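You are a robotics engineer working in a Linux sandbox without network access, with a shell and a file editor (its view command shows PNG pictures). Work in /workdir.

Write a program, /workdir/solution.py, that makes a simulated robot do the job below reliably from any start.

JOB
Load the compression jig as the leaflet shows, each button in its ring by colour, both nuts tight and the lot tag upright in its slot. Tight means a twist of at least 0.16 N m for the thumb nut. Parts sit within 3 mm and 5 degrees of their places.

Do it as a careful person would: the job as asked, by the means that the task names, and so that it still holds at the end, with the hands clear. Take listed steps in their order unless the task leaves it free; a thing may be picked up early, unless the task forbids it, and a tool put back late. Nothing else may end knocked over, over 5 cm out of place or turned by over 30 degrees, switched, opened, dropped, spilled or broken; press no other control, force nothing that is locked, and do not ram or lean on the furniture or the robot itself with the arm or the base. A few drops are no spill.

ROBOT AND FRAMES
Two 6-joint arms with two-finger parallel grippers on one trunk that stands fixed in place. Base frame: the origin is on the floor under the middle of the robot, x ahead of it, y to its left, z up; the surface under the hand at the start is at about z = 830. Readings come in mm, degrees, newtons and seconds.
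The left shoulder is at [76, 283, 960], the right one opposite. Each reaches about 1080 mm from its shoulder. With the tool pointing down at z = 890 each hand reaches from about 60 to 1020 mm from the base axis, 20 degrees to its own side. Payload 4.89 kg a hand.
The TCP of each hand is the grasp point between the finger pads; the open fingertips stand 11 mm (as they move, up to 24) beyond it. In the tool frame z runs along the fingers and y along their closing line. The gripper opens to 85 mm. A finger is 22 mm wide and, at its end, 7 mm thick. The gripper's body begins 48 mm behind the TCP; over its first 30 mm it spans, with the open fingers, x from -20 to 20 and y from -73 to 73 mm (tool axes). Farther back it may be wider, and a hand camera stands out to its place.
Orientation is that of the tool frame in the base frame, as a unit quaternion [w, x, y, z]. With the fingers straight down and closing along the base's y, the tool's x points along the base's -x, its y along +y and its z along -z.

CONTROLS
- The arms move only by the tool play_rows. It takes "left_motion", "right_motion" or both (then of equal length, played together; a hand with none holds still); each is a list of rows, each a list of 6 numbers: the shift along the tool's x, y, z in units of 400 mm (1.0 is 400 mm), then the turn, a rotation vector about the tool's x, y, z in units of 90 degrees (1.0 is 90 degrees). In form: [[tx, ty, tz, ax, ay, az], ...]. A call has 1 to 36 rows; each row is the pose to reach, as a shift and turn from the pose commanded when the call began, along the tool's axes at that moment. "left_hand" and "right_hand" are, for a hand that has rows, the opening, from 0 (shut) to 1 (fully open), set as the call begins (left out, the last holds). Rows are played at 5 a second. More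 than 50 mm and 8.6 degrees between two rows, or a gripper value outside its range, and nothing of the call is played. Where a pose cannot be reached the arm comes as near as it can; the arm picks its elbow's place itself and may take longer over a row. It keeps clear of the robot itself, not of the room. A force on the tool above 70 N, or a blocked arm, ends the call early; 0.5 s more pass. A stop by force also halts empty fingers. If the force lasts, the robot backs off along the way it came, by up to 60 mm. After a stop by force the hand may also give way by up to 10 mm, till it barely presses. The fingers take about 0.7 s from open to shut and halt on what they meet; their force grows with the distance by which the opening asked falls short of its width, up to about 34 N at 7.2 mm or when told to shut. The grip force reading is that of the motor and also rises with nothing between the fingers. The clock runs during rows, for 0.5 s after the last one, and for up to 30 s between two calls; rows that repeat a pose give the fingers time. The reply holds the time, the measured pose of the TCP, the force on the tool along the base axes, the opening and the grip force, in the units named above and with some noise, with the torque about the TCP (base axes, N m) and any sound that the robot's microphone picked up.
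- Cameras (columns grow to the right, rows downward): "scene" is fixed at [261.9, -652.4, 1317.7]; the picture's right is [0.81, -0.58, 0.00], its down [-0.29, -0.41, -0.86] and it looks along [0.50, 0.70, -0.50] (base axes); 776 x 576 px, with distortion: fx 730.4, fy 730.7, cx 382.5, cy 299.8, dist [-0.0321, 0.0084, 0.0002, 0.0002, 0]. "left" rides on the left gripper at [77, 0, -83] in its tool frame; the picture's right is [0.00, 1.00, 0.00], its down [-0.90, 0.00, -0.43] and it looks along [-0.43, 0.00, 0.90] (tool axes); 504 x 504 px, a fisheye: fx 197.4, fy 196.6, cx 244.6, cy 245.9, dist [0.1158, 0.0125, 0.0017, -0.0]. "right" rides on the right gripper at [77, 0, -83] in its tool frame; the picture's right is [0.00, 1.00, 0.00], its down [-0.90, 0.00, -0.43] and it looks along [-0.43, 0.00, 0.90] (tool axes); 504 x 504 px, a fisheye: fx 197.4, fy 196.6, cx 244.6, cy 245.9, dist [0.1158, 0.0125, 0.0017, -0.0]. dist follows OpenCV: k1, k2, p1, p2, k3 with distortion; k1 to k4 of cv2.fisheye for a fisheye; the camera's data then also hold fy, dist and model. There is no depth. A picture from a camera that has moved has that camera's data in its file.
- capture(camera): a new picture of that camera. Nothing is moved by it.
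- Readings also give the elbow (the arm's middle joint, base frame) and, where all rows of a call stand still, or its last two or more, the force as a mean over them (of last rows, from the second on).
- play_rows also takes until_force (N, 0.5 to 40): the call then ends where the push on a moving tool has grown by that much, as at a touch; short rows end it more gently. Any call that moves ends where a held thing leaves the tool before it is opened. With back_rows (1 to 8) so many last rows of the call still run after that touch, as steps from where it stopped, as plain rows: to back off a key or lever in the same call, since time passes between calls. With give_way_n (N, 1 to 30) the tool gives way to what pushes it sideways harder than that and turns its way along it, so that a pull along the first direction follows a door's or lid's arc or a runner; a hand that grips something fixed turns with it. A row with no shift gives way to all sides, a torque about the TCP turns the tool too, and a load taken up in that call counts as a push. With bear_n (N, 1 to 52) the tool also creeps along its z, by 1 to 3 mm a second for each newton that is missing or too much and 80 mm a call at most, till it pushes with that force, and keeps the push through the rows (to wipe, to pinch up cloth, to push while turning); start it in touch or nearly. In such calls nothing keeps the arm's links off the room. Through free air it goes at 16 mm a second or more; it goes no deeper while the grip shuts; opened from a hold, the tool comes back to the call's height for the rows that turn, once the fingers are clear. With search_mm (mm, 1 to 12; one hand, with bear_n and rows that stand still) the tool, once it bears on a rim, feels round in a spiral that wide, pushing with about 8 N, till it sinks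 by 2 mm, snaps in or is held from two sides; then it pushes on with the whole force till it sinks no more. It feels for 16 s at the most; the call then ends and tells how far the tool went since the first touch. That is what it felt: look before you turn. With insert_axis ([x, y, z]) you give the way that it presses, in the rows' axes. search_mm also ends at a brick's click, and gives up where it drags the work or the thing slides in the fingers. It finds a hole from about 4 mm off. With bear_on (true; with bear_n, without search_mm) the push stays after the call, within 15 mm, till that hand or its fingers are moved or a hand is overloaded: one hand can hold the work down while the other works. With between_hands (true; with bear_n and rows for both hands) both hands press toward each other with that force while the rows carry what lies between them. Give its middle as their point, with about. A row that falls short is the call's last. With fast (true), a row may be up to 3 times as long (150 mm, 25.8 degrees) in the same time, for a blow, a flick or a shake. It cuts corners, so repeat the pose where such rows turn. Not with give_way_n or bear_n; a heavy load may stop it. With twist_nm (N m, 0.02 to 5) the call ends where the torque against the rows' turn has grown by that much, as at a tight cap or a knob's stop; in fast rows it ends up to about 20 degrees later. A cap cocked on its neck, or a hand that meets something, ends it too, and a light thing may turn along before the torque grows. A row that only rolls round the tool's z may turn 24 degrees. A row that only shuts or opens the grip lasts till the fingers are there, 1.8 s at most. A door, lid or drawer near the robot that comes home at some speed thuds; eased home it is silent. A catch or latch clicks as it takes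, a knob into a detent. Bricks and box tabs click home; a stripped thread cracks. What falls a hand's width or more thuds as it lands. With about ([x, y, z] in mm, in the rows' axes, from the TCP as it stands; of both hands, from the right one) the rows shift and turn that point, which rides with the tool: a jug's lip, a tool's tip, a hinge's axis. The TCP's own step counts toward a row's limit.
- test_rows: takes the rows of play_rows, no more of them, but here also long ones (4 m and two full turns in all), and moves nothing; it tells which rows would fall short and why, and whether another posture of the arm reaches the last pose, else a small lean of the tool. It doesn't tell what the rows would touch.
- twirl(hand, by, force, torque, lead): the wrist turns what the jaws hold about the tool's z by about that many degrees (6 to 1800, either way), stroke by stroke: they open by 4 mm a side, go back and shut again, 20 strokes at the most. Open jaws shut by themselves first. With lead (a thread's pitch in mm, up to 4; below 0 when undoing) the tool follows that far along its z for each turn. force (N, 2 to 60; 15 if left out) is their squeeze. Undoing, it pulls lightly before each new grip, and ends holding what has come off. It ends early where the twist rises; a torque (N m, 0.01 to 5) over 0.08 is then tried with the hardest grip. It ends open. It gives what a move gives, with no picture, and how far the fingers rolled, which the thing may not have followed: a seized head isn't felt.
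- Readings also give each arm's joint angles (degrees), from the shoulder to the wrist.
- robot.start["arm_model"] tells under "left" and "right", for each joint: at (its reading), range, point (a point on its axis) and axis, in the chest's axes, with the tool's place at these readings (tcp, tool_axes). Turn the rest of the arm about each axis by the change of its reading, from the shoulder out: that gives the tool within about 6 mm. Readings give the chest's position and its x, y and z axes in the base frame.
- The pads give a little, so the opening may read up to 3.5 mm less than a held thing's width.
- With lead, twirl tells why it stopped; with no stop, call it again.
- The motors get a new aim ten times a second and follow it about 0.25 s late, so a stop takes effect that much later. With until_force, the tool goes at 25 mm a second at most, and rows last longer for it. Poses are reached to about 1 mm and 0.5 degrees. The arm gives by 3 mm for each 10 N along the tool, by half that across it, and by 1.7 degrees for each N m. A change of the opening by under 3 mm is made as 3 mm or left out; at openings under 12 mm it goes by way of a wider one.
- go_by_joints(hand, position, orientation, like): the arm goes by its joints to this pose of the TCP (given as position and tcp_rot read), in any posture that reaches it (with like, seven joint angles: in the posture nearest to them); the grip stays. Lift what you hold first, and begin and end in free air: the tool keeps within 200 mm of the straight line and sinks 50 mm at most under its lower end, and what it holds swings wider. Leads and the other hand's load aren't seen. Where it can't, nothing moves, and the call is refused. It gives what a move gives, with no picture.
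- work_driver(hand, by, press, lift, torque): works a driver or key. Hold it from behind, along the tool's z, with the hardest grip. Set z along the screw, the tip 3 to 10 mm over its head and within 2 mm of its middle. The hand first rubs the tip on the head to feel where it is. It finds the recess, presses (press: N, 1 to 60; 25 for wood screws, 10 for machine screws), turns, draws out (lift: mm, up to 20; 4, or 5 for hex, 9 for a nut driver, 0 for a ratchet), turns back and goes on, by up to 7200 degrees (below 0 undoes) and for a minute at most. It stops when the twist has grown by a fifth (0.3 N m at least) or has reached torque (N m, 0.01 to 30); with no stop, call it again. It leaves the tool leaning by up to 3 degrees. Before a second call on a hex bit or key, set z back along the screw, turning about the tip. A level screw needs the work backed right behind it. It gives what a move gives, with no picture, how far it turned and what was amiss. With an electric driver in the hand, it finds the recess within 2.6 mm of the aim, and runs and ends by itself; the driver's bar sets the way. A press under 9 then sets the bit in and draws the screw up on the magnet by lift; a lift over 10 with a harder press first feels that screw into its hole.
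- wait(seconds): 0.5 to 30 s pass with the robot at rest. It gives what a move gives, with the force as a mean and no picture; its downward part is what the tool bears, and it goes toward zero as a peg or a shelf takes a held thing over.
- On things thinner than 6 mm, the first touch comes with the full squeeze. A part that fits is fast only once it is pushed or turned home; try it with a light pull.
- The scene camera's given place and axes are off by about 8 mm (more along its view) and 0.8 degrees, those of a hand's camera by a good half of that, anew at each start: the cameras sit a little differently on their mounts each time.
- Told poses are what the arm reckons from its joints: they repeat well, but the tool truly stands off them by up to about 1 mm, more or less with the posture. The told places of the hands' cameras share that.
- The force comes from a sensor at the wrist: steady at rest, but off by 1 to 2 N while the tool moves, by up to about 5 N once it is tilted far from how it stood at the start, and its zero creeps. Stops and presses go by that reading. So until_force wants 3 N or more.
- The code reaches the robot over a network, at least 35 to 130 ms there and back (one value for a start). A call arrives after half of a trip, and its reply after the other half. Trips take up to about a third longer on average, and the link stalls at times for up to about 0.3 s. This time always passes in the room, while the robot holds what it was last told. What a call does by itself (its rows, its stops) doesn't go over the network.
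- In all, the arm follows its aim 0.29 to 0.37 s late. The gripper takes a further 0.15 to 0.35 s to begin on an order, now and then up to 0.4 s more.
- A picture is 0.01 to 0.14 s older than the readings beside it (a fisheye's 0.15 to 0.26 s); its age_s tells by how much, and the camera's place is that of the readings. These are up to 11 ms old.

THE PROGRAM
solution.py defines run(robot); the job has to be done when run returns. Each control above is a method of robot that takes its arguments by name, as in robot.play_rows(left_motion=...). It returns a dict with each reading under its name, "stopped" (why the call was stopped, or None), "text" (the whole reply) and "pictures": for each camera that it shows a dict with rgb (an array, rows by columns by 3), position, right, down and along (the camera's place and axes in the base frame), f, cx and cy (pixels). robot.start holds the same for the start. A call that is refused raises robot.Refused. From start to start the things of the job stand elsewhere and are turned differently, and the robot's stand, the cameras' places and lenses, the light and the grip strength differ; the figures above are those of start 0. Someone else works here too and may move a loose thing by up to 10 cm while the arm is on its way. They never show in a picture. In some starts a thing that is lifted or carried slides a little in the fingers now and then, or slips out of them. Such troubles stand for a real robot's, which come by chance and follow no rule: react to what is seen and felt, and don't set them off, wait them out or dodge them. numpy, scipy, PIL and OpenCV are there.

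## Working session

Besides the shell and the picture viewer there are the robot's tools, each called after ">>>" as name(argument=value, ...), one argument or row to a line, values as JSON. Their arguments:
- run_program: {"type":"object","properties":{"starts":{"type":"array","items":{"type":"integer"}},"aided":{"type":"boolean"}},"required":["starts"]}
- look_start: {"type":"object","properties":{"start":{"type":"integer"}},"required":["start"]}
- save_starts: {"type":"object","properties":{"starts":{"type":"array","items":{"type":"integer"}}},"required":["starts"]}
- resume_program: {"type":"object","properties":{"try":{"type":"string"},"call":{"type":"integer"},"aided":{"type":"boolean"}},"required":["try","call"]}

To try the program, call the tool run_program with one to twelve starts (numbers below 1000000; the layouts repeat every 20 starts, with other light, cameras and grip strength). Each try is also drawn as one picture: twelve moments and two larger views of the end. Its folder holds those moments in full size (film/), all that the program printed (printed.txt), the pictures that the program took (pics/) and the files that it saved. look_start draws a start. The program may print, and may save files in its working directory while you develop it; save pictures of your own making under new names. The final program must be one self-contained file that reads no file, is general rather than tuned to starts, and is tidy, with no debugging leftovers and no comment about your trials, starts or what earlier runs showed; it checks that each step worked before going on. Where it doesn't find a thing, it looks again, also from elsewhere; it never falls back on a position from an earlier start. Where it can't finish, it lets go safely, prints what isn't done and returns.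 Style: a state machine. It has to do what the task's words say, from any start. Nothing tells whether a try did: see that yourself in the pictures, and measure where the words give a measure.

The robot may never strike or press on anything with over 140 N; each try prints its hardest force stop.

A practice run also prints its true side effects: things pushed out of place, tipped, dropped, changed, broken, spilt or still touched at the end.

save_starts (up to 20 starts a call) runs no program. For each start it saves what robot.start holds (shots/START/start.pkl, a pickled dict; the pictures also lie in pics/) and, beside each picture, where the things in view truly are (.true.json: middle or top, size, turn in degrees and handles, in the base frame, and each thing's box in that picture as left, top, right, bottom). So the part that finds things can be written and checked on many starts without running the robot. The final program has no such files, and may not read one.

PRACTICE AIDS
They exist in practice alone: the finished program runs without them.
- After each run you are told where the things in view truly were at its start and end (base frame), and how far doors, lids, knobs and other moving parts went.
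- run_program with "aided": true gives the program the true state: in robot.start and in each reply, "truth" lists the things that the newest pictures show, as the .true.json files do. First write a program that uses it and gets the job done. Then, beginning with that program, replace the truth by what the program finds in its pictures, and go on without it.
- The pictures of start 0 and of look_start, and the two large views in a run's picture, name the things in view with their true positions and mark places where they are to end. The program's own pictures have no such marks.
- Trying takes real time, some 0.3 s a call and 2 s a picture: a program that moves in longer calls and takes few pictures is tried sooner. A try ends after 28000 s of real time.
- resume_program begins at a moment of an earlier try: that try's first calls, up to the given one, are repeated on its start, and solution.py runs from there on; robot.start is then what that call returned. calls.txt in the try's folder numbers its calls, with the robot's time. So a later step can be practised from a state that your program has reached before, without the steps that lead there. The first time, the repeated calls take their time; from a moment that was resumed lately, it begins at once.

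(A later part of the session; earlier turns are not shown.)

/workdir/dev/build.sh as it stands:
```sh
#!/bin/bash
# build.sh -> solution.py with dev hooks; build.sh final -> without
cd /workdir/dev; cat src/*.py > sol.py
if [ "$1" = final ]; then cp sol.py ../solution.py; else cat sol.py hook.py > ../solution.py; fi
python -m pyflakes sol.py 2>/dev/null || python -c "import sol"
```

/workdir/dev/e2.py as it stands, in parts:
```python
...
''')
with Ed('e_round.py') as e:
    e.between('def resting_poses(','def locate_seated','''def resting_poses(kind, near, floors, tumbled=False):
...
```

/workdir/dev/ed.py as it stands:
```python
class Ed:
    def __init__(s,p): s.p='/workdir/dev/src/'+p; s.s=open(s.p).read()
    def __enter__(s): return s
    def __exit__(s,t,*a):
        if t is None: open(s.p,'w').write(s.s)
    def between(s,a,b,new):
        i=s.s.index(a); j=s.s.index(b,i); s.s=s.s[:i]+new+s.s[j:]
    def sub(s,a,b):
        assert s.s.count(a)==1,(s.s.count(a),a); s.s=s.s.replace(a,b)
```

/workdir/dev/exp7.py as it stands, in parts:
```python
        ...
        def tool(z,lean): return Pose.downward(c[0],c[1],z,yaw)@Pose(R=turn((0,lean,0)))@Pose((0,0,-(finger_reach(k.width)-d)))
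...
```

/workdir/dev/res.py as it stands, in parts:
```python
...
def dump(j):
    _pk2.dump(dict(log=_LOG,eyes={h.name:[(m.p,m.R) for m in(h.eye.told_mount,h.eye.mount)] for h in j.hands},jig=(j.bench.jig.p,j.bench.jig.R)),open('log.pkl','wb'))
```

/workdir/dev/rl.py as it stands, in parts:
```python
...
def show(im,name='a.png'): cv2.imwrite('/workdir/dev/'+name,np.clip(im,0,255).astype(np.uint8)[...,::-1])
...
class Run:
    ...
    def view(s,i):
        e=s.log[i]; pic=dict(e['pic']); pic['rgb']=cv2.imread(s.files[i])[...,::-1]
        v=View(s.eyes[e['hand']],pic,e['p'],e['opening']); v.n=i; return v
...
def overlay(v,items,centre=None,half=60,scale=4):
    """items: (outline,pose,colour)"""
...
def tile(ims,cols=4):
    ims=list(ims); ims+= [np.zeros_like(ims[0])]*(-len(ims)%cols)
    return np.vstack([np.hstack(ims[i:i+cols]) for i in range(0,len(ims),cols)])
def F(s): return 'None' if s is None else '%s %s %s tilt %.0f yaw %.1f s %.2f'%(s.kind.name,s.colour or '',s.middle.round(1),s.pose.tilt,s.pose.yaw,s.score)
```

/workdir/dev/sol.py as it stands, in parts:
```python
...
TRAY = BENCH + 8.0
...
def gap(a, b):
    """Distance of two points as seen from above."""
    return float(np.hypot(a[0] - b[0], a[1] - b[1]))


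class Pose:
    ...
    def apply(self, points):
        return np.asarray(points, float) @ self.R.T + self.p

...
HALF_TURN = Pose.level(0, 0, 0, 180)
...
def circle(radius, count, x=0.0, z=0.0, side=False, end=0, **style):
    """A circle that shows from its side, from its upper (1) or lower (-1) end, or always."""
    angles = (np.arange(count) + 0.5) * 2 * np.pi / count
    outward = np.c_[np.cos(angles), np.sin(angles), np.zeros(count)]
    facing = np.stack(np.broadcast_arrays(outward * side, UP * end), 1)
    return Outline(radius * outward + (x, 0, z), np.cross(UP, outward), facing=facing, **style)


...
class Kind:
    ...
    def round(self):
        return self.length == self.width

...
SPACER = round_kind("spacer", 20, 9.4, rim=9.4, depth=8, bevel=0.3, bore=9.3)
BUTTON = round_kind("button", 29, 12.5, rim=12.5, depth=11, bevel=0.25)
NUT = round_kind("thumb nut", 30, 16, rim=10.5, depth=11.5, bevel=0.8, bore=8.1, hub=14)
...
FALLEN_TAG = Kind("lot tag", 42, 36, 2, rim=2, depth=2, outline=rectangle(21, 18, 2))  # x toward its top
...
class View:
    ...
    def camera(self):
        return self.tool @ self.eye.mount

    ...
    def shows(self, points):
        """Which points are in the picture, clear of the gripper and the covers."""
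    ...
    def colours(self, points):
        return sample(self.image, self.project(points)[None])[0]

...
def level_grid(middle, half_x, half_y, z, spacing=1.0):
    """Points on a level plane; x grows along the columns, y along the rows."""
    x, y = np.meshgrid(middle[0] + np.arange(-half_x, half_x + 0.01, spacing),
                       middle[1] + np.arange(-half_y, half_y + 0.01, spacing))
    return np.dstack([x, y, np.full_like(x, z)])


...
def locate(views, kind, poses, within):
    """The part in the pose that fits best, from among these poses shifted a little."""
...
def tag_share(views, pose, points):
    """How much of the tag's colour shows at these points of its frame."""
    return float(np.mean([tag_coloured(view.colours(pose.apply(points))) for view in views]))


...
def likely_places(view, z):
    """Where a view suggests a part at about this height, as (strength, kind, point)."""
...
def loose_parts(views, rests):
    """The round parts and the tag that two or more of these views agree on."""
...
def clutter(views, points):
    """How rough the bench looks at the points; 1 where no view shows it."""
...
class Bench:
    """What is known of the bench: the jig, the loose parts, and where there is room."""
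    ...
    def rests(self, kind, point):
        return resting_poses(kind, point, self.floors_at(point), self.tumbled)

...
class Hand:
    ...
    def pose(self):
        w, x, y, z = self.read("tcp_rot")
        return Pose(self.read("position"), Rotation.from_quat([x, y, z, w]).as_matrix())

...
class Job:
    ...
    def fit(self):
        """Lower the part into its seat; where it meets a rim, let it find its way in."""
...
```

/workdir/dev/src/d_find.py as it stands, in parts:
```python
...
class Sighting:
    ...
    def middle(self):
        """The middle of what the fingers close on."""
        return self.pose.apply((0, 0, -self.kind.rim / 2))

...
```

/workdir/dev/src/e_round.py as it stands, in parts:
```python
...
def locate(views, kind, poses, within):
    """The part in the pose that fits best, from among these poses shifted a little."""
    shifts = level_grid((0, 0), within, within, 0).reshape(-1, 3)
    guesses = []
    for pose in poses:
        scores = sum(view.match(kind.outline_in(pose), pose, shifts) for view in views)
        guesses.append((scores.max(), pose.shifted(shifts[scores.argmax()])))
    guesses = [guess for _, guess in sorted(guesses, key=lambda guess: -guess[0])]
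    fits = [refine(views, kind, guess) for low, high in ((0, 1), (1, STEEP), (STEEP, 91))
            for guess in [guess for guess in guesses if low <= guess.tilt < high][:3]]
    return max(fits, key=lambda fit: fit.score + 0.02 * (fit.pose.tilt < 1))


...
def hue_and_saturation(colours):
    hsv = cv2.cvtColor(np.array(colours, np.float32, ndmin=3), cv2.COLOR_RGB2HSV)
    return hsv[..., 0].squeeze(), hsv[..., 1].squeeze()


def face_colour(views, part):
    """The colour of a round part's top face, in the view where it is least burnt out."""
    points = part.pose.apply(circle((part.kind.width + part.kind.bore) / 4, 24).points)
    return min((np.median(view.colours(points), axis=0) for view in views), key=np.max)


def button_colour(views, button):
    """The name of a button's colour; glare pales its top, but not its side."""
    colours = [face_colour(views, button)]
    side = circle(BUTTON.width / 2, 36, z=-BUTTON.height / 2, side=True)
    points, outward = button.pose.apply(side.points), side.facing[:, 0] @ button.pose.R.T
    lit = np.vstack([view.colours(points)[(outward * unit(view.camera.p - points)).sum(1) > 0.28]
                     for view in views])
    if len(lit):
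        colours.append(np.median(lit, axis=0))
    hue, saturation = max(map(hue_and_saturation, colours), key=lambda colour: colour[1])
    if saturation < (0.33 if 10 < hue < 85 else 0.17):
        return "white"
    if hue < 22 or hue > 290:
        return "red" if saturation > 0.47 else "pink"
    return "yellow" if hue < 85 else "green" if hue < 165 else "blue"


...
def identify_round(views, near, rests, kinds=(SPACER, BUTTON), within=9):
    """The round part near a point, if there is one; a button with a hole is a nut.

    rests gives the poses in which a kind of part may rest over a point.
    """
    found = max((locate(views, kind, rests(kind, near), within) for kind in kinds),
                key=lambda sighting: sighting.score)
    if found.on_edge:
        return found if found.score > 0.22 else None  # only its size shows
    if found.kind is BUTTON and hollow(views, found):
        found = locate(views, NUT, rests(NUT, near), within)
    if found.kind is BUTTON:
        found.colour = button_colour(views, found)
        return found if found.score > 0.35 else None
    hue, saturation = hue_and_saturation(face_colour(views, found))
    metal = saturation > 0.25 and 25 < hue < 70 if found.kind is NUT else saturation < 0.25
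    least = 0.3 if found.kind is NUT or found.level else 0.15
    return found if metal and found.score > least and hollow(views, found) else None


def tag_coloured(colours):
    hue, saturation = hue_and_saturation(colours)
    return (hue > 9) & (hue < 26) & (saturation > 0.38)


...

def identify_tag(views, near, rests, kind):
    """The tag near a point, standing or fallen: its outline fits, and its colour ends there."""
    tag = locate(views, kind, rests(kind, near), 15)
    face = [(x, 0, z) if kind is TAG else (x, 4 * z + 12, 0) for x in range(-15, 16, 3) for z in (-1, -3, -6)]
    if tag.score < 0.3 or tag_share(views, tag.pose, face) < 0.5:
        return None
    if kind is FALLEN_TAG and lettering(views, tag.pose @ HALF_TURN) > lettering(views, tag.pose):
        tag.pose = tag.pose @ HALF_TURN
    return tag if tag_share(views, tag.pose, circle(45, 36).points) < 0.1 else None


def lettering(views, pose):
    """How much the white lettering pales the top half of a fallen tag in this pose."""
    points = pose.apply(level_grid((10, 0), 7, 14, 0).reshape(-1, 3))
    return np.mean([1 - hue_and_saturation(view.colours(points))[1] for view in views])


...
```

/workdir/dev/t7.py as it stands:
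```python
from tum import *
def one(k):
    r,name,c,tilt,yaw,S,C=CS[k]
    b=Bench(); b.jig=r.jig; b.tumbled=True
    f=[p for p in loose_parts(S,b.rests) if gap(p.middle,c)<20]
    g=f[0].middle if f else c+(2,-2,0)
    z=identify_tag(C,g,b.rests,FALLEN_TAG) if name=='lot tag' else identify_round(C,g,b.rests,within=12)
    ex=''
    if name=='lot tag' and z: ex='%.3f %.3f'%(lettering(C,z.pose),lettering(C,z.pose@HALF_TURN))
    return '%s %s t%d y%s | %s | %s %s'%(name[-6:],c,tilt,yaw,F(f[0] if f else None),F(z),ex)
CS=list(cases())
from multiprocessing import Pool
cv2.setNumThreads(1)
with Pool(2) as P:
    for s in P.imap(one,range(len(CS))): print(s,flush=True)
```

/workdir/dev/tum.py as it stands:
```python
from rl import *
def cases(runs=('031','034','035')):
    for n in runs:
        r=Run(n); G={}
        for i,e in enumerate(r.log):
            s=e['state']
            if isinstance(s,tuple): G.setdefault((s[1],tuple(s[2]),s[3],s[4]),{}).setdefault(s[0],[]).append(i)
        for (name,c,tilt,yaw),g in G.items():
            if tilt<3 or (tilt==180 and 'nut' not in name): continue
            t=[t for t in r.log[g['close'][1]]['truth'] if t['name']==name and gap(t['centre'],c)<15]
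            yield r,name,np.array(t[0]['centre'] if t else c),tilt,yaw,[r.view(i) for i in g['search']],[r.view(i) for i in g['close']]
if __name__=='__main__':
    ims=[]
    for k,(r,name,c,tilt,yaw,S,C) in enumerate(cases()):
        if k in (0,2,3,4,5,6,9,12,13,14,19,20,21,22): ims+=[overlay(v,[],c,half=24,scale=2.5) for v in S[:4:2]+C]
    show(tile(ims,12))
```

```bash
cd /workdir/dev; cat > t8.py <<'E'
from tum import *
import sol
CS=list(cases())
def fits(V,kind,c,b):
    P=b.rests(kind,c); out=[]
    for cl in ([p for p in P if p.tilt<1],[p for p in P if 1<p.tilt<75],[p for p in P if p.tilt>75]):
        if cl: s=locate(V,kind,cl,9); out.append('%2.0f:%.2f'%(s.pose.tilt,s.score))
    return kind.name[:2]+' '+' '.join(out)
ims=[]
for k in (3,5,8,11,12,13,17):
    r,name,c,tilt,yaw,S,C=CS[k]; b=Bench(); b.jig=r.jig; b.tumbled=True
    print(k,name,c)
    print('   cand',[(i,p[1].name[:3],round(float(p[0]),2),(p[2]-c)[:2].round().tolist()) for i,v in enumerate(S) for p in likely_places(v,TRAY+5) if gap(p[2],c)<20])
    S2=sorted(S,key=lambda v:gap(v.camera.p,c))[:3]
    if name=='lot tag':
        t=locate(S2,FALLEN_TAG,b.rests(FALLEN_TAG,c),15); print(F(t),tag_share(S2,t.pose,[(x,4*z+12,0) for x in range(-15,16,3) for z in(-1,-3,-6)]),tag_share(S2,t.pose,circle(45,36).points))
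    else:
      for V in (S2,C): print('   ',[fits(V,kd,c,b) for kd in (SPACER,BUTTON,NUT)])
    ims+=[overlay(v,[],c,half=28,scale=2.5) for v in S2+C]
show(tile(ims,7))
E
python t8.py
```

```text
3 lot tag [ 677. -334.  839.]
   cand [(0, 'spa', 0.31, [-7.0, 5.0]), (0, 'spa', 0.27, [8.0, -13.0]), (0, 'but', 0.43, [-9.0, 0.0]), (0, 'lot', 0.33, [2.0, -18.0]), (1, 'spa', 0.32, [-6.0, 5.0]), (1, 'spa', 0.31, [10.0, -13.0]), (1, 'spa', 0.26, [14.0, 2.0]), (1, 'but', 0.41, [-8.0, 2.0]), (1, 'but', 0.34, [7.0, 1.0]), (1, 'lot', 0.52, [15.0, -11.0]), (1, 'lot', 0.44, [5.0, -1.0]), (2, 'spa', 0.28, [10.0, -10.0]), (2, 'but', 0.38, [-8.0, 1.0]), (2, 'but', 0.29, [7.0, 3.0]), (2, 'lot', 0.54, [7.0, 2.0]), (2, 'lot', 0.39, [11.0, -2.0]), (3, 'spa', 0.32, [10.0, -9.0]), (3, 'spa', 0.29, [-9.0, 10.0]), (3, 'spa', 0.28, [14.0, 6.0]), (3, 'but', 0.42, [-9.0, 4.0]), (3, 'but', 0.33, [5.0, -4.0]), (3, 'lot', 0.54, [12.0, 11.0]), (3, 'lot', 0.51, [4.0, -3.0]), (4, 'spa', 0.33, [9.0, -10.0]), (4, 'spa', 0.27, [-9.0, 10.0]), (4, 'spa', 0.26, [14.0, 6.0]), (4, 'but', 0.43, [-9.0, 5.0]), (4, 'but', 0.36, [4.0, -4.0]), (4, 'lot', 0.52, [2.0, 10.0]), (4, 'lot', 0.52, [4.0, -4.0])]
lot tag  [ 676.2 -333.9  840.1] tilt 6 yaw -15.5 s 0.63 0.37373737373737376 0.0
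5 steel spacer [477. 330. 840.]
   cand [(0, 'spa', 0.41, [-2.0, -2.0]), (1, 'spa', 0.24, [-5.0, 1.0]), (2, 'spa', 0.45, [1.0, -6.0]), (2, 'but', 0.41, [5.0, -2.0]), (4, 'spa', 0.39, [-0.0, 4.0])]
    ['sp  0:0.30 38:0.27 90:0.26', 'bu  0:0.11 37:0.15 90:0.11', 'th  0:0.27 49:0.18']
    ['sp  0:0.23 31:0.25 90:0.32', 'bu  0:0.08 35:0.10 90:0.09', 'th  0:0.24 40:0.21']
8 thumb nut [ 716. -304.  853.]
   cand [(0, 'spa', 0.49, [1.0, -4.0]), (0, 'spa', 0.36, [8.0, 11.0]), (0, 'but', 0.36, [-2.0, -2.0]), (1, 'spa', 0.44, [-0.0, 12.0]), (1, 'but', 0.35, [1.0, 8.0]), (1, 'but', 0.25, [5.0, -11.0]), (2, 'spa', 0.49, [1.0, -7.0]), (2, 'spa', 0.45, [7.0, 7.0]), (2, 'but', 0.48, [6.0, 0.0]), (3, 'spa', 0.48, [2.0, 2.0]), (3, 'but', 0.4, [3.0, -2.0]), (4, 'spa', 0.42, [8.0, 2.0]), (4, 'but', 0.62, [6.0, -3.0])]
    ['sp  0:0.19 28:0.19 90:0.19', 'bu  0:0.31 56:0.37 90:0.27', 'th  0:0.23 52:0.25']
    ['sp  0:0.12 17:0.13 90:0.14', 'bu  0:0.19 28:0.27 90:0.23', 'th  0:0.19 52:0.20']
11 thumb nut [ 553. -209.  844.]
   cand [(0, 'spa', 0.41, [-7.0, -10.0]), (0, 'spa', 0.38, [4.0, 7.0]), (0, 'but', 0.49, [3.0, 1.0]), (1, 'spa', 0.52, [1.0, -7.0]), (1, 'spa', 0.45, [-1.0, 8.0]), (1, 'but', 0.38, [-2.0, -4.0]), (2, 'spa', 0.38, [3.0, 6.0]), (2, 'spa', 0.29, [-1.0, -6.0]), (2, 'but', 0.62, [2.0, 0.0]), (3, 'spa', 0.45, [-0.0, -0.0]), (3, 'but', 0.35, [2.0, 1.0]), (4, 'spa', 0.36, [5.0, 1.0]), (4, 'but', 0.51, [3.0, -1.0])]
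    ['sp  0:0.21 35:0.21 90:0.24', 'bu  0:0.27 54:0.35 90:0.38', 'th  0:0.23 43:0.23']
    ['sp  0:0.13 26:0.12 90:0.17', 'bu  0:0.19 55:0.32 90:0.31', 'th  0:0.17 33:0.14']
12 steel spacer [571. 196. 840.]
   cand [(0, 'spa', 0.49, [-1.0, -2.0]), (0, 'but', 0.35, [-5.0, -1.0]), (1, 'spa', 0.32, [7.0, -13.0]), (2, 'spa', 0.31, [-16.0, 12.0]), (2, 'spa', 0.3, [-15.0, -8.0]), (2, 'spa', 0.25, [1.0, 0.0]), (2, 'but', 0.26, [-13.0, 12.0]), (3, 'spa', 0.4, [3.0, 2.0]), (3, 'but', 0.32, [6.0, 5.0]), (4, 'spa', 0.36, [-1.0, 2.0])]
    ['sp  0:0.28 36:0.27 90:0.31', 'bu  0:0.12 40:0.16 90:0.15', 'th  0:0.23 45:0.17']
    ['sp  0:0.26 23:0.29 90:0.26', 'bu  0:0.06 47:0.10 90:0.10', 'th  0:0.22 36:0.19']
13 steel spacer [576. 253. 840.]
   cand [(0, 'spa', 0.53, [-1.0, -3.0]), (0, 'but', 0.36, [-5.0, -2.0]), (1, 'spa', 0.32, [4.0, 1.0]), (1, 'but', 0.3, [-0.0, -6.0]), (2, 'spa', 0.39, [-0.0, -1.0]), (3, 'spa', 0.42, [2.0, 2.0]), (3, 'but', 0.35, [2.0, 6.0]), (4, 'spa', 0.4, [-1.0, 2.0]), (4, 'but', 0.27, [-6.0, -2.0])]
    ['sp  0:0.31 28:0.34 90:0.28', 'bu  0:0.07 52:0.13 90:0.11', 'th  0:0.23 37:0.16']
    ['sp  0:0.24 37:0.25 90:0.30', 'bu  0:0.05 47:0.11 90:0.10', 'th  0:0.22 40:0.19']
17 steel spacer [676. 436. 840.]
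   cand [(0, 'spa', 0.47, [-1.0, -1.0]), (0, 'but', 0.33, [-5.0, -3.0]), (1, 'spa', 0.32, [-2.0, -2.0]), (1, 'but', 0.27, [4.0, -5.0]), (2, 'spa', 0.34, [5.0, 1.0]), (2, 'but', 0.36, [8.0, 5.0]), (3, 'spa', 0.37, [1.0, 2.0]), (3, 'but', 0.29, [5.0, 5.0]), (4, 'spa', 0.36, [-3.0, 2.0])]
    ['sp  0:0.26 43:0.28 90:0.28', 'bu  0:0.13 37:0.18 90:0.12', 'th  0:0.28 30:0.18']
    ['sp  0:0.25 39:0.21 90:0.31', 'bu  0:0.07 45:0.13 90:0.09', 'th  0:0.24 35:0.17']
```

View /workdir/dev/a.png

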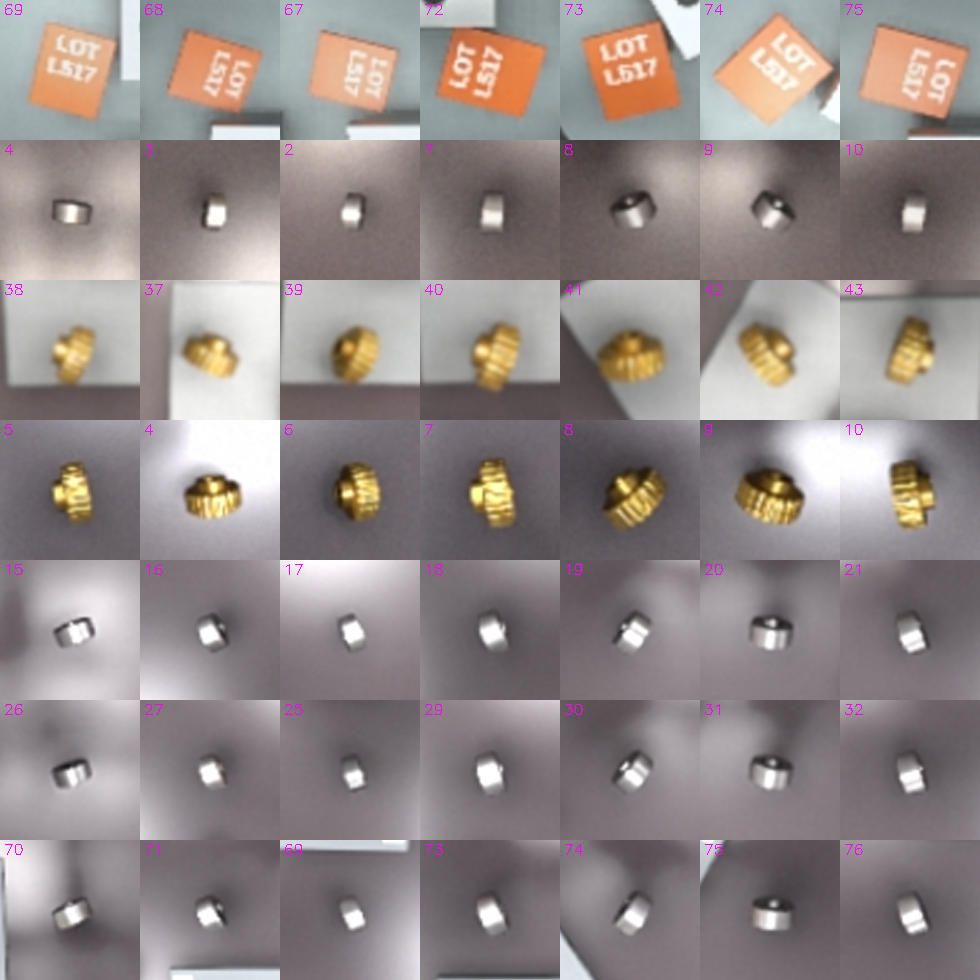

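```bash
cd /workdir/dev; python - <<'E'
from ed import Ed
with Ed('e_round.py') as e:
    e.sub('''fit.score + 0.02 * (fit.pose.tilt < 1))''','''fit.score + 0.02 * (fit.pose.tilt < 1) + 0.07 * fit.on_edge)''')
    e.sub('''    if found.on_edge:
        return found if found.score > 0.22 else None  # only its size shows
''','''    if found.on_edge:
        return found if found.score > 0.2 else None  # only its size shows
''')
    e.between('def identify_tag','def lettering','''def identify_tag(views, near, rests, kind):
    """The tag near a point, standing or fallen: its outline fits, and its colour ends there."""
    tag = locate(views, kind, rests(kind, near), 15)
    plain = [(x, 0, z) for x in range(-15, 16, 3) for z in (-1, -3, -6)]
    if kind is FALLEN_TAG:
        tag.pose = max(tag.pose, tag.pose @ HALF_TURN, key=lambda pose: lettering(views, pose))
        plain = level_grid((-12, 0), 6, 15, 0, 3).reshape(-1, 3)
    on_it, around = (tag_share(views, tag.pose, points) for points in (plain, circle(45, 36).points))
    return tag if tag.score > 0.3 and on_it > 0.5 and around < 0.1 else None


''')
E
./build.sh; (time python t7.py) 2>&1 | cut -c1-170; (time TUM=1 python u2.py 017_start2 021_start4[04]) 2>&1 | cut -c1-150
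```

```text
mb nut [ 460. -256.  845.] t90 y-26.0 | button  [ 460.  -253.7  844.4] tilt 90 yaw 63.2 s 0.34 | button  [ 460.3 -253.2  844.8] tilt 90 yaw 61.7 s 0.29 
mb nut [ 691. -434.  845.] t90 y-73.0 | button  [ 693.2 -432.5  844.3] tilt 90 yaw 14.1 s 0.30 | button  [ 693.1 -433.4  844.4] tilt 90 yaw 13.8 s 0.33 
button [742. 135. 852.] t90 y158.0 | button  [742.3 135.3 852.4] tilt 90 yaw 67.2 s 0.53 | button  [742.4 134.9 852.2] tilt 90 yaw 67.1 s 0.48 
ot tag [ 677. -334.  839.] t90 y-106.0 | lot tag  [ 676.4 -333.8  839.9] tilt 6 yaw 164.9 s 0.64 | lot tag  [ 676.8 -333.9  839.2] tilt 3 yaw 164.3 s 0.65 0.621 0.461
mb nut [ 691. -435.  838.] t180 y2.0 | thumb nut  [ 690.2 -434.3  835.2] tilt 0 yaw 2.5 s 0.56 | thumb nut  [ 690.6 -434.4  835. ] tilt 0 yaw 2.1 s 0.56 
spacer [477. 330. 840.] t90 y83.0 | spacer  [476.5 329.6 839.7] tilt 90 yaw 172.3 s 0.25 | spacer  [476.6 329.9 839.8] tilt 90 yaw -6.7 s 0.32 
spacer [534. 208. 840.] t90 y104.0 | spacer  [533.5 207.9 839.9] tilt 90 yaw 13.9 s 0.29 | spacer  [533.3 207.8 839.8] tilt 90 yaw 12.8 s 0.32 
mb nut [ 535. -213.  845.] t90 y96.0 | spacer  [ 537.7 -208.4  848. ] tilt 90 yaw 15.1 s 0.25 | button  [ 538.2 -212.8  844.5] tilt 90 yaw 1.9 s 0.28 
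mb nut [ 716. -304.  853.] t90 y-110.0 | button yellow [ 721.5 -306.3  850.6] tilt 56 yaw -12.1 s 0.36 | button  [ 718.4 -305.6  852.4] tilt 90 yaw 164.2 s 0.23 
ot tag [ 970. -354.  831.] t90 y63.0 | lot tag  [ 969.  -354.3  832.1] tilt 1 yaw 153.2 s 0.71 | lot tag  [ 969.6 -354.1  831.1] tilt 1 yaw 153.3 s 0.67 0.544 0.360
mb nut [ 716. -304.  846.] t180 y-95.0 | thumb nut  [ 716.1 -304.   843. ] tilt 0 yaw 2.8 s 0.63 | thumb nut  [ 716.1 -304.   842.8] tilt 0 yaw 2.3 s 0.56 
mb nut [ 553. -209.  844.] t90 y-79.0 | button  [ 555.8 -208.3  844.5] tilt 90 yaw 10.5 s 0.37 | button  [ 555.6 -208.4  844.3] tilt 90 yaw 11.0 s 0.30 
spacer [571. 196. 840.] t90 y113.0 | spacer  [571.1 196.2 840. ] tilt 90 yaw 25.1 s 0.31 | spacer  [571.2 196.2 839.8] tilt 90 yaw 23.1 s 0.26 
spacer [576. 253. 840.] t90 y109.0 | spacer  [576.  252.7 839.8] tilt 90 yaw 19.3 s 0.28 | spacer  [575.8 252.8 839.8] tilt 90 yaw 18.9 s 0.30 
button [612. 389. 844.] t90 y86.0 | button  [611.8 388.4 844.7] tilt 90 yaw 175.6 s 0.52 | button  [612.  389.  844.6] tilt 90 yaw -4.3 s 0.52 
mb nut [ 614. -293.  845.] t90 y-105.0 | button  [ 617.8 -293.9  844.4] tilt 90 yaw 165.7 s 0.28 | button  [ 617.3 -294.6  844.4] tilt 90 yaw 164.1 s 0.27 
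spacer [651. 217. 848.] t90 y-125.0 | spacer  [651.4 217.1 848. ] tilt 90 yaw 143.9 s 0.27 | spacer  [651.4 217.1 847.8] tilt 90 yaw 143.8 s 0.26 
spacer [676. 436. 840.] t90 y-66.0 | spacer  [675.7 436.3 840. ] tilt 90 yaw 27.4 s 0.28 | spacer  [676.  435.6 839.9] tilt 90 yaw 22.1 s 0.31 
button [708. 316. 852.] t90 y-59.0 | button  [707.8 316.4 852.7] tilt 90 yaw 30.6 s 0.40 | button  [707.8 316.4 852.5] tilt 90 yaw 30.4 s 0.44 
button [722. 200. 852.] t90 y130.0 | button  [721.5 199.9 852.4] tilt 90 yaw 40.6 s 0.50 | button  [721.4 200.1 852.4] tilt 90 yaw 40.5 s 0.50 
ot tag [ 754. -288.  839.] t90 y1.0 | lot tag  [ 753.6 -287.3  839. ] tilt 4 yaw -88.2 s 0.69 | lot tag  [ 753.7 -287.6  839.4] tilt 1 yaw -88.7 s 0.62 0.580 0.441
mb nut [ 615. -293.  838.] t180 y-128.0 | thumb nut  [ 614.8 -292.4  835.1] tilt 0 yaw -0.0 s 0.66 | thumb nut  [ 614.7 -292.4  835.1] tilt 0 yaw 0.0 s 0.59 

real	3m28.539s
user	6m43.553s
sys	0m1.253s
017_start27 cpu 85 low [(0.18, 'spa', 43), (0.65, 'lot', 0), (0.69, 'but', 0)] bgprwy
     FP spacer  [704.  315.2 840. ] tilt 90 yaw -0.1 s 0.35
     FP spacer  [1084.9 -347.8  840.1] tilt 90 yaw -4.6 s 0.32
     FP spacer  [1077.2 -275.3  840.1] tilt 90 yaw 6.4 s 0.31
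     FP spacer  [733.6 -79.  840. ] tilt 90 yaw -0.8 s 0.28
     FP spacer  [703.4 386.3 840.2] tilt 90 yaw -0.1 s 0.26
     FP button  [462.9  12.5 844.5] tilt 90 yaw -1.5 s 0.26
     FP button  [464.8 -19.5 844.4] tilt 90 yaw 1.0 s 0.25
     FP spacer  [464.7  65.6 839.8] tilt 90 yaw 93.3 s 0.24
     FP spacer  [1012.   134.5  848.2] tilt 90 yaw 22.6 s 0.24
     FP spacer  [1082.2 -323.3  839.8] tilt 90 yaw -7.8 s 0.23
     FP button  [1136.6 -474.2  844.5] tilt 90 yaw -1.2 s 0.23
     FP spacer  [ 906.2 -304.1  840. ] tilt 90 yaw 177.5 s 0.22
     FP spacer  [1028.8  170.6  840.2] tilt 90 yaw 19.3 s 0.22
     FP spacer  [462.4 140.4 840. ] tilt 90 yaw 78.2 s 0.22
     FP button  [1041.5 -271.9  844.4] tilt 90 yaw 11.1 s 0.22
     FP spacer  [460.9 106.4 839.8] tilt 90 yaw 89.1 s 0.21
     FP spacer  [ 733.  -148.5  840. ] tilt 90 yaw 1.9 s 0.21
     FP spacer  [1078.4 -297.3  839.9] tilt 90 yaw 170.1 s 0.21
     FP spacer  [462.2 -40.3 839.9] tilt 90 yaw 111.5 s 0.21
     FP spacer  [1008.3  -78.6  847.9] tilt 90 yaw 6.7 s 0.21
     FP spacer  [1133.1 -260.4  847.9] tilt 90 yaw 163.0 s 0.20
     FP button  [1125.7 -534.   844.4] tilt 90 yaw -5.5 s 0.20
     FP spacer  [464.7  79.7 848.2] tilt 90 yaw 92.1 s 0.20
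     FP spacer  [1082.8 -196.3  848.1] tilt 90 yaw 168.8 s 0.20
     FP spacer  [460.8  29.9 839.7] tilt 90 yaw 94.7 s 0.20
017_start26 cpu 88 low [(0.48, 'thu', 44), (0.57, 'but', 36), (0.61, 'lot', 0)] bgprwy
     FP spacer  [1012.6 -223.   839.9] tilt 90 yaw 157.1 s 0.35
     FP spacer  [685.1 343.5 839.7] tilt 90 yaw -4.1 s 0.31
     FP spacer  [1007.1 -272.6  840.2] tilt 90 yaw 5.4 s 0.30
     FP spacer  [693.5 -50.6 840.1] tilt 90 yaw 4.3 s 0.27
     FP spacer  [687.7 414.8 840.1] tilt 90 yaw -4.4 s 0.26
     FP spacer  [463.7  10.9 848.3] tilt 90 yaw 87.1 s 0.25
     FP button  [463.4 163.8 852.4] tilt 90 yaw 169.3 s 0.25
     FP spacer  [1009.2 -249.4  839.9] tilt 90 yaw 20.3 s 0.24
     FP spacer  [747.5 -62.4 845.7] tilt 35 yaw 7.3 s 0.24
     FP button  [466.  103.  852.3] tilt 90 yaw 1.5 s 0.23
     FP button  [ 699.5 -115.2  844.6] tilt 90 yaw 5.7 s 0.23
     FP spacer  [462.1  47.4 840.1] tilt 90 yaw 111.8 s 0.22
     FP spacer  [460.2  67.1 839.8] tilt 90 yaw 90.2 s 0.21
     FP spacer  [1014.2  190.4  848.2] tilt 90 yaw 26.1 s 0.21
     FP spacer  [ 888.8 -253.2  839.9] tilt 90 yaw 3.7 s 0.20
     FP spacer  [993.3  -9.7 847.9] tilt 90 yaw 168.7 s 0.20
021_start40 cpu 74 low [(0.28, 'spa', 0), (0.52, 'lot', 0), (0.56, 'thu', 0)] bgprwy
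     WRONG thumb nut t0 as spacer  [ 539.9 -283.   838.4] tilt 35 yaw -7.5 s 0.28
     FP lot tag  [975.8 370.2 872.5] tilt 0 yaw -12.8 s 0.62
     FP spacer  [ 995.9 -176.5  847.9] tilt 90 yaw -3.1 s 0.30
     FP spacer  [1012.4 -224.5  840.1] tilt 90 yaw 12.5 s 0.30
     FP spacer  [620.6 400.4 839.9] tilt 90 yaw 9.8 s 0.29
     FP spacer  [656.6   0.2 840. ] tilt 90 yaw 3.5 s 0.27
     FP spacer  [606.2 470.  839.7] tilt 90 yaw 12.8 s 0.25
     FP button  [656.  -64.5 852.6] tilt 90 yaw -2.6 s 0.25
     FP button  [ 961.7 -166.5  852.5] tilt 90 yaw 8.0 s 0.24
     FP spacer  [415.1  56.3 840. ] tilt 90 yaw 85.0 s 0.23
     FP spacer  [415.  170.7 839.9] tilt 90 yaw 0.2 s 0.22
     FP button  [414.6 210.7 844.4] tilt 90 yaw -0.1 s 0.21
     FP spacer  [416.9  78.9 847.8] tilt 90 yaw -4.0 s 0.20
     FP spacer  [818.7 572.5 840.1] tilt 90 yaw 92.6 s 0.20
021_start44 cpu 74 low [(0.47, 'lot', 0), (0.56, 'but', 21), (0.56, 'but', 33)] bgprwy
     FP spacer  [313.7  14.1 840.1] tilt 90 yaw 167.3 s 0.30
     FP spacer  [323.1  39.8 848.1] tilt 90 yaw 4.3 s 0.27
     FP spacer  [543.7 332.4 840.2] tilt 90 yaw -1.7 s 0.23
     FP spacer  [547.6 259.7 839.9] tilt 90 yaw -1.5 s 0.23
     FP button  [ 969.7 -534.6  852.5] tilt 90 yaw -2.1 s 0.23
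     FP spacer  [553.4 -94.5 840.2] tilt 90 yaw 2.8 s 0.22
     FP spacer  [ 553.4 -161.4  840. ] tilt 90 yaw 2.6 s 0.22
     FP spacer  [322.7 133.3 848.1] tilt 90 yaw -0.2 s 0.21
     FP spacer  [317.4  94.6 839.8] tilt 90 yaw 166.4 s 0.21
     FP spacer  [322.   68.5 848. ] tilt 90 yaw 146.0 s 0.21
     FP spacer  [317.2 -45.9 840.1] tilt 90 yaw 76.1 s 0.20
     FP spacer  [ 727.6 -315.7  848. ] tilt 90 yaw 0.2 s 0.20

real	2m44.346s
user	5m21.990s
sys	0m1.066s
```

```bash
cd /workdir/dev; cat > t9.py <<'E'
from tum import *
CS=list(cases())
SV={}
for n in (41,43,48):
    r=Run('021_start%d'%n); SV[n]=[v for v in (r.view(i) for i,e in enumerate(r.log) if e['state']=='survey') if v.tool.p[2]>1030]
def feats(V,p,old):
    r=p.kind.width/2
    ring=p.middle+circle(r+9,36).points
    disc=p.middle+level_grid((0,0),r,r,0,2)
    near=sorted(V,key=lambda v:gap(v.camera.p,p.middle))[:3]
    return clutter(near,ring[None]).mean(),clutter(near,disc).mean(),clutter(old,disc).mean()
def one(k):
    r,name,c,tilt,yaw,S,C=CS[k]
    b=Bench(); b.jig=r.jig; b.tumbled=True; out=[]
    T=[t for v in S+C for t in r.log[v.n]['truth']]
    for p in loose_parts(S,b.rests):
        if p.on_edge:
            m=[t for t in T if gap(t['centre'],p.middle)<12 and t['name'] not in('platen','compression jig')]
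            out.append((r.start,bool(m),m[0]['tilt'] if m else -1,p.kind.name[:2],*p.middle.round(),round(p.score,2),*[round(float(x),2) for x in feats(S,p,SV[r.start])]))
    return out
from multiprocessing import Pool
cv2.setNumThreads(1)
with Pool(2) as P: R=sum(P.map(one,range(0,len(CS),2)),[])
pickle.dump(R,open('t9.pkl','wb'))
for t in (True,False):
    Q=[x for x in R if x[1]==t]; print(t,len(Q))
    for x in sorted(Q,key=lambda x:x[8]*(-1 if t else 1))[:14]: print('  ',*x)
    a=np.array([x[7:] for x in Q]); print(' ratio',np.sort(a[:,3]/a[:,2]).round(2)[::1 if len(Q)<40 else 3])
E
time python t9.py
```

```text
True 23
   41 True 20 sp 685.0 362.0 848.0 0.22 0.8 0.78 0.77
   41 True 90 sp 462.0 -255.0 848.0 0.26 0.42 0.91 0.96
   43 True 90 sp 651.0 217.0 848.0 0.27 0.27 0.85 0.88
   43 True 90 sp 652.0 217.0 848.0 0.21 0.25 0.82 0.87
   41 True 90 bu 742.0 135.0 852.0 0.53 0.24 0.83 0.84
   43 True 90 sp 572.0 196.0 840.0 0.37 0.22 0.91 0.94
   48 True 90 bu 538.0 -213.0 844.0 0.34 0.19 0.78 0.91
   43 True 90 bu 555.0 -209.0 844.0 0.41 0.18 0.86 0.92
   48 True 90 bu 538.0 -213.0 844.0 0.31 0.17 0.82 0.91
   43 True 90 sp 576.0 253.0 840.0 0.35 0.16 0.89 0.92
   43 True 90 bu 612.0 388.0 845.0 0.42 0.15 0.87 0.84
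   43 True 90 bu 612.0 388.0 845.0 0.52 0.14 0.81 0.84
   43 True 90 bu 611.0 388.0 844.0 0.53 0.12 0.85 0.84
   43 True 90 bu 616.0 -294.0 844.0 0.26 0.11 0.84 0.95
 ratio [0.87 0.97 0.99 0.99 1.01 1.03 1.03 1.04 1.04 1.05 1.05 1.06 1.06 1.06 1.07 1.08 1.11 1.12 1.13 1.13 1.15 1.17 1.17]
False 47
   43 False -1 bu 744.0 60.0 862.0 0.25 0.27 0.47 0.5
   43 False -1 sp 654.0 315.0 840.0 0.23 0.34 0.78 0.81
   43 False -1 sp 653.0 389.0 840.0 0.21 0.35 0.79 0.87
   48 False -1 bu 682.0 72.0 862.0 0.32 0.36 0.52 0.44
   43 False -1 bu 742.0 55.0 862.0 0.26 0.36 0.62 0.53
   43 False -1 sp 655.0 315.0 840.0 0.29 0.38 0.86 0.79
   43 False -1 bu 707.0 -222.0 853.0 0.2 0.38 0.79 0.82
   43 False -1 bu 728.0 -223.0 853.0 0.2 0.38 0.79 0.79
   48 False -1 bu 700.0 101.0 863.0 0.31 0.39 0.57 0.43
   43 False -1 bu 649.0 376.0 853.0 0.23 0.41 0.74 0.71
   48 False -1 bu 719.0 129.0 863.0 0.33 0.42 0.61 0.42
   41 False -1 sp 601.0 266.0 840.0 0.22 0.47 0.86 0.72
   48 False -1 sp 671.0 386.0 848.0 0.27 0.47 0.8 0.68
   43 False -1 sp 654.0 386.0 840.0 0.21 0.47 0.83 0.83
 ratio [0.12 0.81 0.85 0.89 0.96 0.99 1.   1.   1.   1.01 1.02 1.04 1.04 1.08 1.1  1.16]
real	1m40.476s
user	3m7.394s
sys	0m1.027s
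```

```bash
cd /workdir/dev; python - <<'E'
from ed import Ed
with Ed('e_round.py') as e:
    e.sub('''        return found if found.score > 0.2 else None  # only its size shows
''','''        around = clutter(views, found.middle + circle(found.kind.width / 2 + 9, 36).points[None])
        return found if found.score > 0.2 and around.mean() < 0.33 else None
''')
    e.sub('''    rests gives the poses in which a kind of part may rest over a point.
''','''    rests gives the poses in which a kind of part may rest over a point. Of a part on its edge
    only the size shows, and that it stands clear of other things.
''')
E
./build.sh; (time python u2.py 017 020 021) 2>&1 | cut -c1-150
```

```text
017_start27 cpu 69 low [(0.18, 'spa', 43), (0.65, 'lot', 0), (0.69, 'but', 0)] bgprwy
     FP spacer  [1084.7 -346.1  838.7] tilt 33 yaw 3.4 s 0.35
     FP spacer  [1136.3 -281.5  839.6] tilt 20 yaw -1.7 s 0.26
     FP spacer  [ 870.5 -234.7  863. ] tilt 52 yaw 6.9 s 0.16
017_start26 cpu 73 low [(0.48, 'thu', 44), (0.57, 'but', 36), (0.61, 'lot', 0)] bgprwy
     FP spacer  [747.5 -62.4 845.7] tilt 35 yaw 7.3 s 0.24
     FP spacer  [1037.3  -42.8  839.9] tilt 30 yaw -5.4 s 0.16
017_start32 cpu 48 low [(0.31, 'spa', 36), (0.47, 'but', 0), (0.49, 'spa', 31)] bgprwy
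     FP lot tag  [923.9 220.6 872.5] tilt 0 yaw -6.6 s 0.60
     FP spacer  [691.8 -51.  854.5] tilt 33 yaw 1.3 s 0.16
017_start35 cpu 50 low [(0.39, 'thu', 46), (0.53, 'spa', 0), (0.57, 'thu', 0)] bgprwy
     FP spacer  [585.6  -3.3 853. ] tilt 22 yaw -1.9 s 0.19
     FP spacer  [582.8  25.  855.7] tilt 30 yaw -0.1 s 0.17
020_start52 cpu 46 low [(0.37, 'spa', 36), (0.49, 'spa', 31), (0.64, 'but', 0)] bgprwy
     FP spacer  [691.4 -52.6 856.2] tilt 34 yaw 4.1 s 0.18
     FP spacer  [ 739.  -161.8  865.5] tilt 46 yaw -1.9 s 0.18
     FP spacer  [ 735.1 -297.6  859.8] tilt 42 yaw 1.7 s 0.16
020_start47 cpu 71 low [(0.24, 'spa', 43), (0.3, 'spa', 0), (0.49, 'lot', 0)] bgprwy
     WRONG thumb nut t0 as spacer  [ 676.8 -295.9  840.1] tilt 49 yaw -1.2 s 0.30
     FP spacer  [732.5  98.7 855.6] tilt 53 yaw -0.4 s 0.17
     FP spacer  [423.  213.1 837.8] tilt 33 yaw 1.0 s 0.16
020_start55 cpu 53 low [(0.42, 'thu', 46), (0.58, 'lot', 0), (0.62, 'spa', 0)] bgprwy
     MISS thumb nut [407.0, -300.0, 838.0] t0
     FP spacer  [582.9  -2.4 854. ] tilt 29 yaw 2.7 s 0.24
     FP spacer  [582.7  25.9 854.4] tilt 31 yaw 0.4 s 0.18
020_start66 cpu 73 low [(0.38, 'thu', 44), (0.55, 'but', 0), (0.58, 'but', 36)] bgprwy
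     FP spacer  [416.6 119.8 839.7] tilt 60 yaw 0.4 s 0.20
     FP spacer  [1068.4 -216.2  843.5] tilt 51 yaw 8.2 s 0.18
021_start40 cpu 61 low [(0.28, 'spa', 0), (0.52, 'lot', 0), (0.56, 'thu', 0)] bgprwy
     WRONG thumb nut t0 as spacer  [ 539.9 -283.   838.4] tilt 35 yaw -7.5 s 0.28
     FP lot tag  [975.8 370.2 872.5] tilt 0 yaw -12.8 s 0.62
     FP spacer  [ 700.  -155.8  846.7] tilt 46 yaw -0.6 s 0.21
     FP spacer  [ 789.6 -159.   845.6] tilt 45 yaw 4.3 s 0.21
     FP spacer  [819.1 152.8 857.4] tilt 46 yaw 4.9 s 0.17
     FP spacer  [841.4 144.2 856.2] tilt 51 yaw 4.0 s 0.15
021_start41 cpu 44 low [(0.3, 'spa', 0), (0.62, 'but', 0), (0.62, 'thu', 0)] bgprwy
021_start42 cpu 70 low [(0.63, 'but', 0), (0.65, 'lot', 0), (0.67, 'spa', 0)] bgprwy
     FP spacer  [881.2 226.9 853.5] tilt 21 yaw -0.6 s 0.18
021_start43 cpu 56 low [(0.53, 'spa', 0), (0.59, 'lot', 0), (0.62, 'but', 0)] bgprwy
     FP spacer  [961.4 -89.3 842. ] tilt 37 yaw -10.7 s 0.17
     FP spacer  [657.1  25.6 855. ] tilt 30 yaw 6.2 s 0.15
021_start48 cpu 49 low [(0.47, 'lot', 0), (0.49, 'spa', 0), (0.58, 'but', 0)] bgprwy
     FP spacer  [668.4  42.5 858.6] tilt 56 yaw -0.3 s 0.18
     FP spacer  [718.5  32.7 855.2] tilt 54 yaw -11.3 s 0.16
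021_start44 cpu 58 low [(0.47, 'lot', 0), (0.56, 'but', 21), (0.56, 'but', 33)] bgprwy
     FP spacer  [648.6  65.4 857.6] tilt 52 yaw -11.2 s 0.15

real	6m55.356s
user	13m40.610s
sys	0m3.029s
```

```bash
cd /workdir/dev; cat > t10.py <<'E'
from rl import *
ims=[]
for run,c in (('017_start32',(923.9,220.6,872)),('021_start40',(975.8,370.2,872)),('021_start40',(540,-283,840)),('020_start47',(676.8,-296,840)),('020_start55',(407,-300,838))):
    r=Run(run); V=[r.view(i) for i,e in enumerate(r.log) if e['state']=='survey']; V=[v for v in V if v.tool.p[2]>1030 and v.shows(np.array([c])).all()]
    V.sort(key=lambda v:gap(v.camera.p,c))
    print(run,[(v.n,[(t['name'],t['centre'],t['tilt']) for t in r.log[v.n]['truth'] if gap(t['centre'],c)<40]) for v in V[:3]])
    ims+=[overlay(v,[],c,half=40,scale=2.5) for v in (V*3)[:3]]
show(tile(ims,6))
E
python t10.py
```

```text
017_start32 [(5, []), (4, []), (2, [])]
021_start40 [(9, []), (10, []), (6, [])]
021_start40 [(14, [('thumb nut', [541.0, -285.0, 838.0], 0)]), (13, [('thumb nut', [541.0, -285.0, 838.0], 0)]), (17, [('thumb nut', [541.0, -285.0, 838.0], 0)])]
020_start47 [(17, [('thumb nut', [679.0, -296.0, 838.0], 0)]), (18, [('thumb nut', [679.0, -296.0, 838.0], 0)]), (14, [('thumb nut', [679.0, -296.0, 838.0], 0)])]
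020_start55 [(10, [('thumb nut', [407.0, -300.0, 838.0], 0)]), (9, [('thumb nut', [407.0, -300.0, 838.0], 0)]), (8, [('thumb nut', [407.0, -300.0, 838.0], 0)])]
```

View /workdir/dev/a.png

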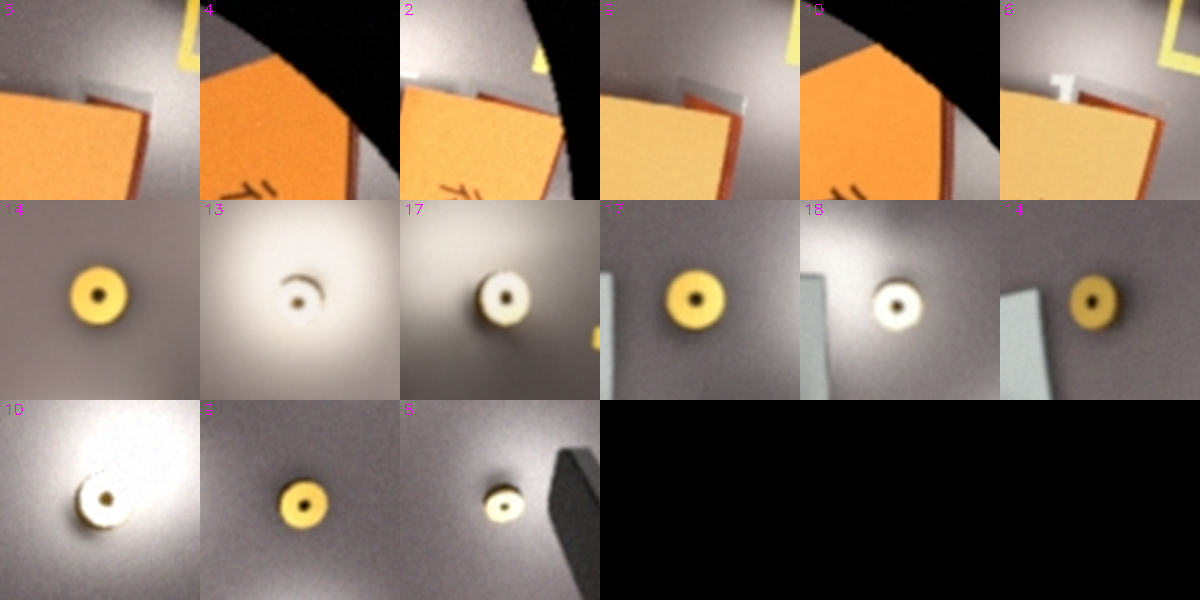

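```bash
cd /workdir/dev; python - <<'E'
from ed import Ed
with Ed('e_round.py') as e:
    e.between('def face_colour','def button_colour','''def face_colours(views, part):
    """The colour of a round part's top face in each view."""
    points = part.pose.apply(circle((part.kind.width + part.kind.bore) / 4, 24).points)
    return [np.median(view.colours(points), axis=0) for view in views]


def most_saturated(colours):
    return max(map(hue_and_saturation, colours), key=lambda colour: colour[1])


''')
    e.sub('''    colours = [face_colour(views, button)]
''','''    colours = [min(face_colours(views, button), key=np.max)]
''')
    e.sub('''max(map(hue_and_saturation, colours), key=lambda colour: colour[1])
    if saturation <''','''most_saturated(colours)
    if saturation <''')
    e.sub('''hue_and_saturation(face_colour(views, found))
    metal = saturation > 0.25 and 25 < hue < 70 if found.kind is NUT else saturation < 0.25
''','''most_saturated(face_colours(views, found))
    metal = saturation > 0.3 and 25 < hue < 70 if found.kind is NUT else saturation < 0.3
''')
    e.between('def tag_coloured','def identify_tag','''def tag_coloured(colours, hue_limit=26):
    hue, saturation = hue_and_saturation(colours)
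    return (hue > 9) & (hue < hue_limit) & (saturation > 0.38)


def tag_share(views, pose, points, hue_limit=26):
    """How much of the tag's colour shows at these points of its frame."""
    return float(np.mean([tag_coloured(view.colours(pose.apply(points)), hue_limit) for view in views]))


''')
    e.sub('''    on_it, around = (tag_share(views, tag.pose, points) for points in (plain, circle(45, 36).points))
    return tag if tag.score > 0.3 and on_it > 0.5 and around < 0.1 else None
''','''    around = tag_share(views, tag.pose, circle(45, 36).points, hue_limit=50)
    return tag if tag.score > 0.3 and tag_share(views, tag.pose, plain) > 0.5 and around < 0.2 else None
''')
E
./build.sh; (time python u2.py 017_start32 020_start47 020_start55 021_start40 021_start41 018_start33) 2>&1 | cut -c1-150 | grep -v "FP spacer.*s 0.1"
```

```text
017_start32 cpu 50 low [(0.31, 'spa', 36), (0.47, 'but', 0), (0.49, 'spa', 31)] bgprwy
020_start47 cpu 76 low [(0.24, 'spa', 43), (0.49, 'lot', 0), (0.65, 'but', 0)] bgprwy
020_start55 cpu 57 low [(0.42, 'thu', 46), (0.58, 'thu', 0), (0.62, 'spa', 0)] bgprwy
     MISS lot tag [720.0, -420.0, 859.0] t0
     FP spacer  [582.9  -2.4 854. ] tilt 29 yaw 2.7 s 0.24
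021_start40 cpu 65 low [(0.49, 'thu', 0), (0.52, 'lot', 0), (0.56, 'thu', 0)] bgprwy
     FP spacer  [ 700.  -155.8  846.7] tilt 46 yaw -0.6 s 0.21
     FP spacer  [ 789.6 -159.   845.6] tilt 45 yaw 4.3 s 0.21
021_start41 cpu 47 low [(0.3, 'spa', 0), (0.62, 'but', 0), (0.62, 'thu', 0)] bgprwy
018_start33 cpu 68 low [(0.55, 'but', 0), (0.65, 'but', 0), (0.67, 'spa', 0)] bgprwy
     FP spacer  [694.8 -23.5 852.8] tilt 22 yaw -0.6 s 0.21

real	3m31.790s
user	6m3.486s
sys	0m1.748s
```

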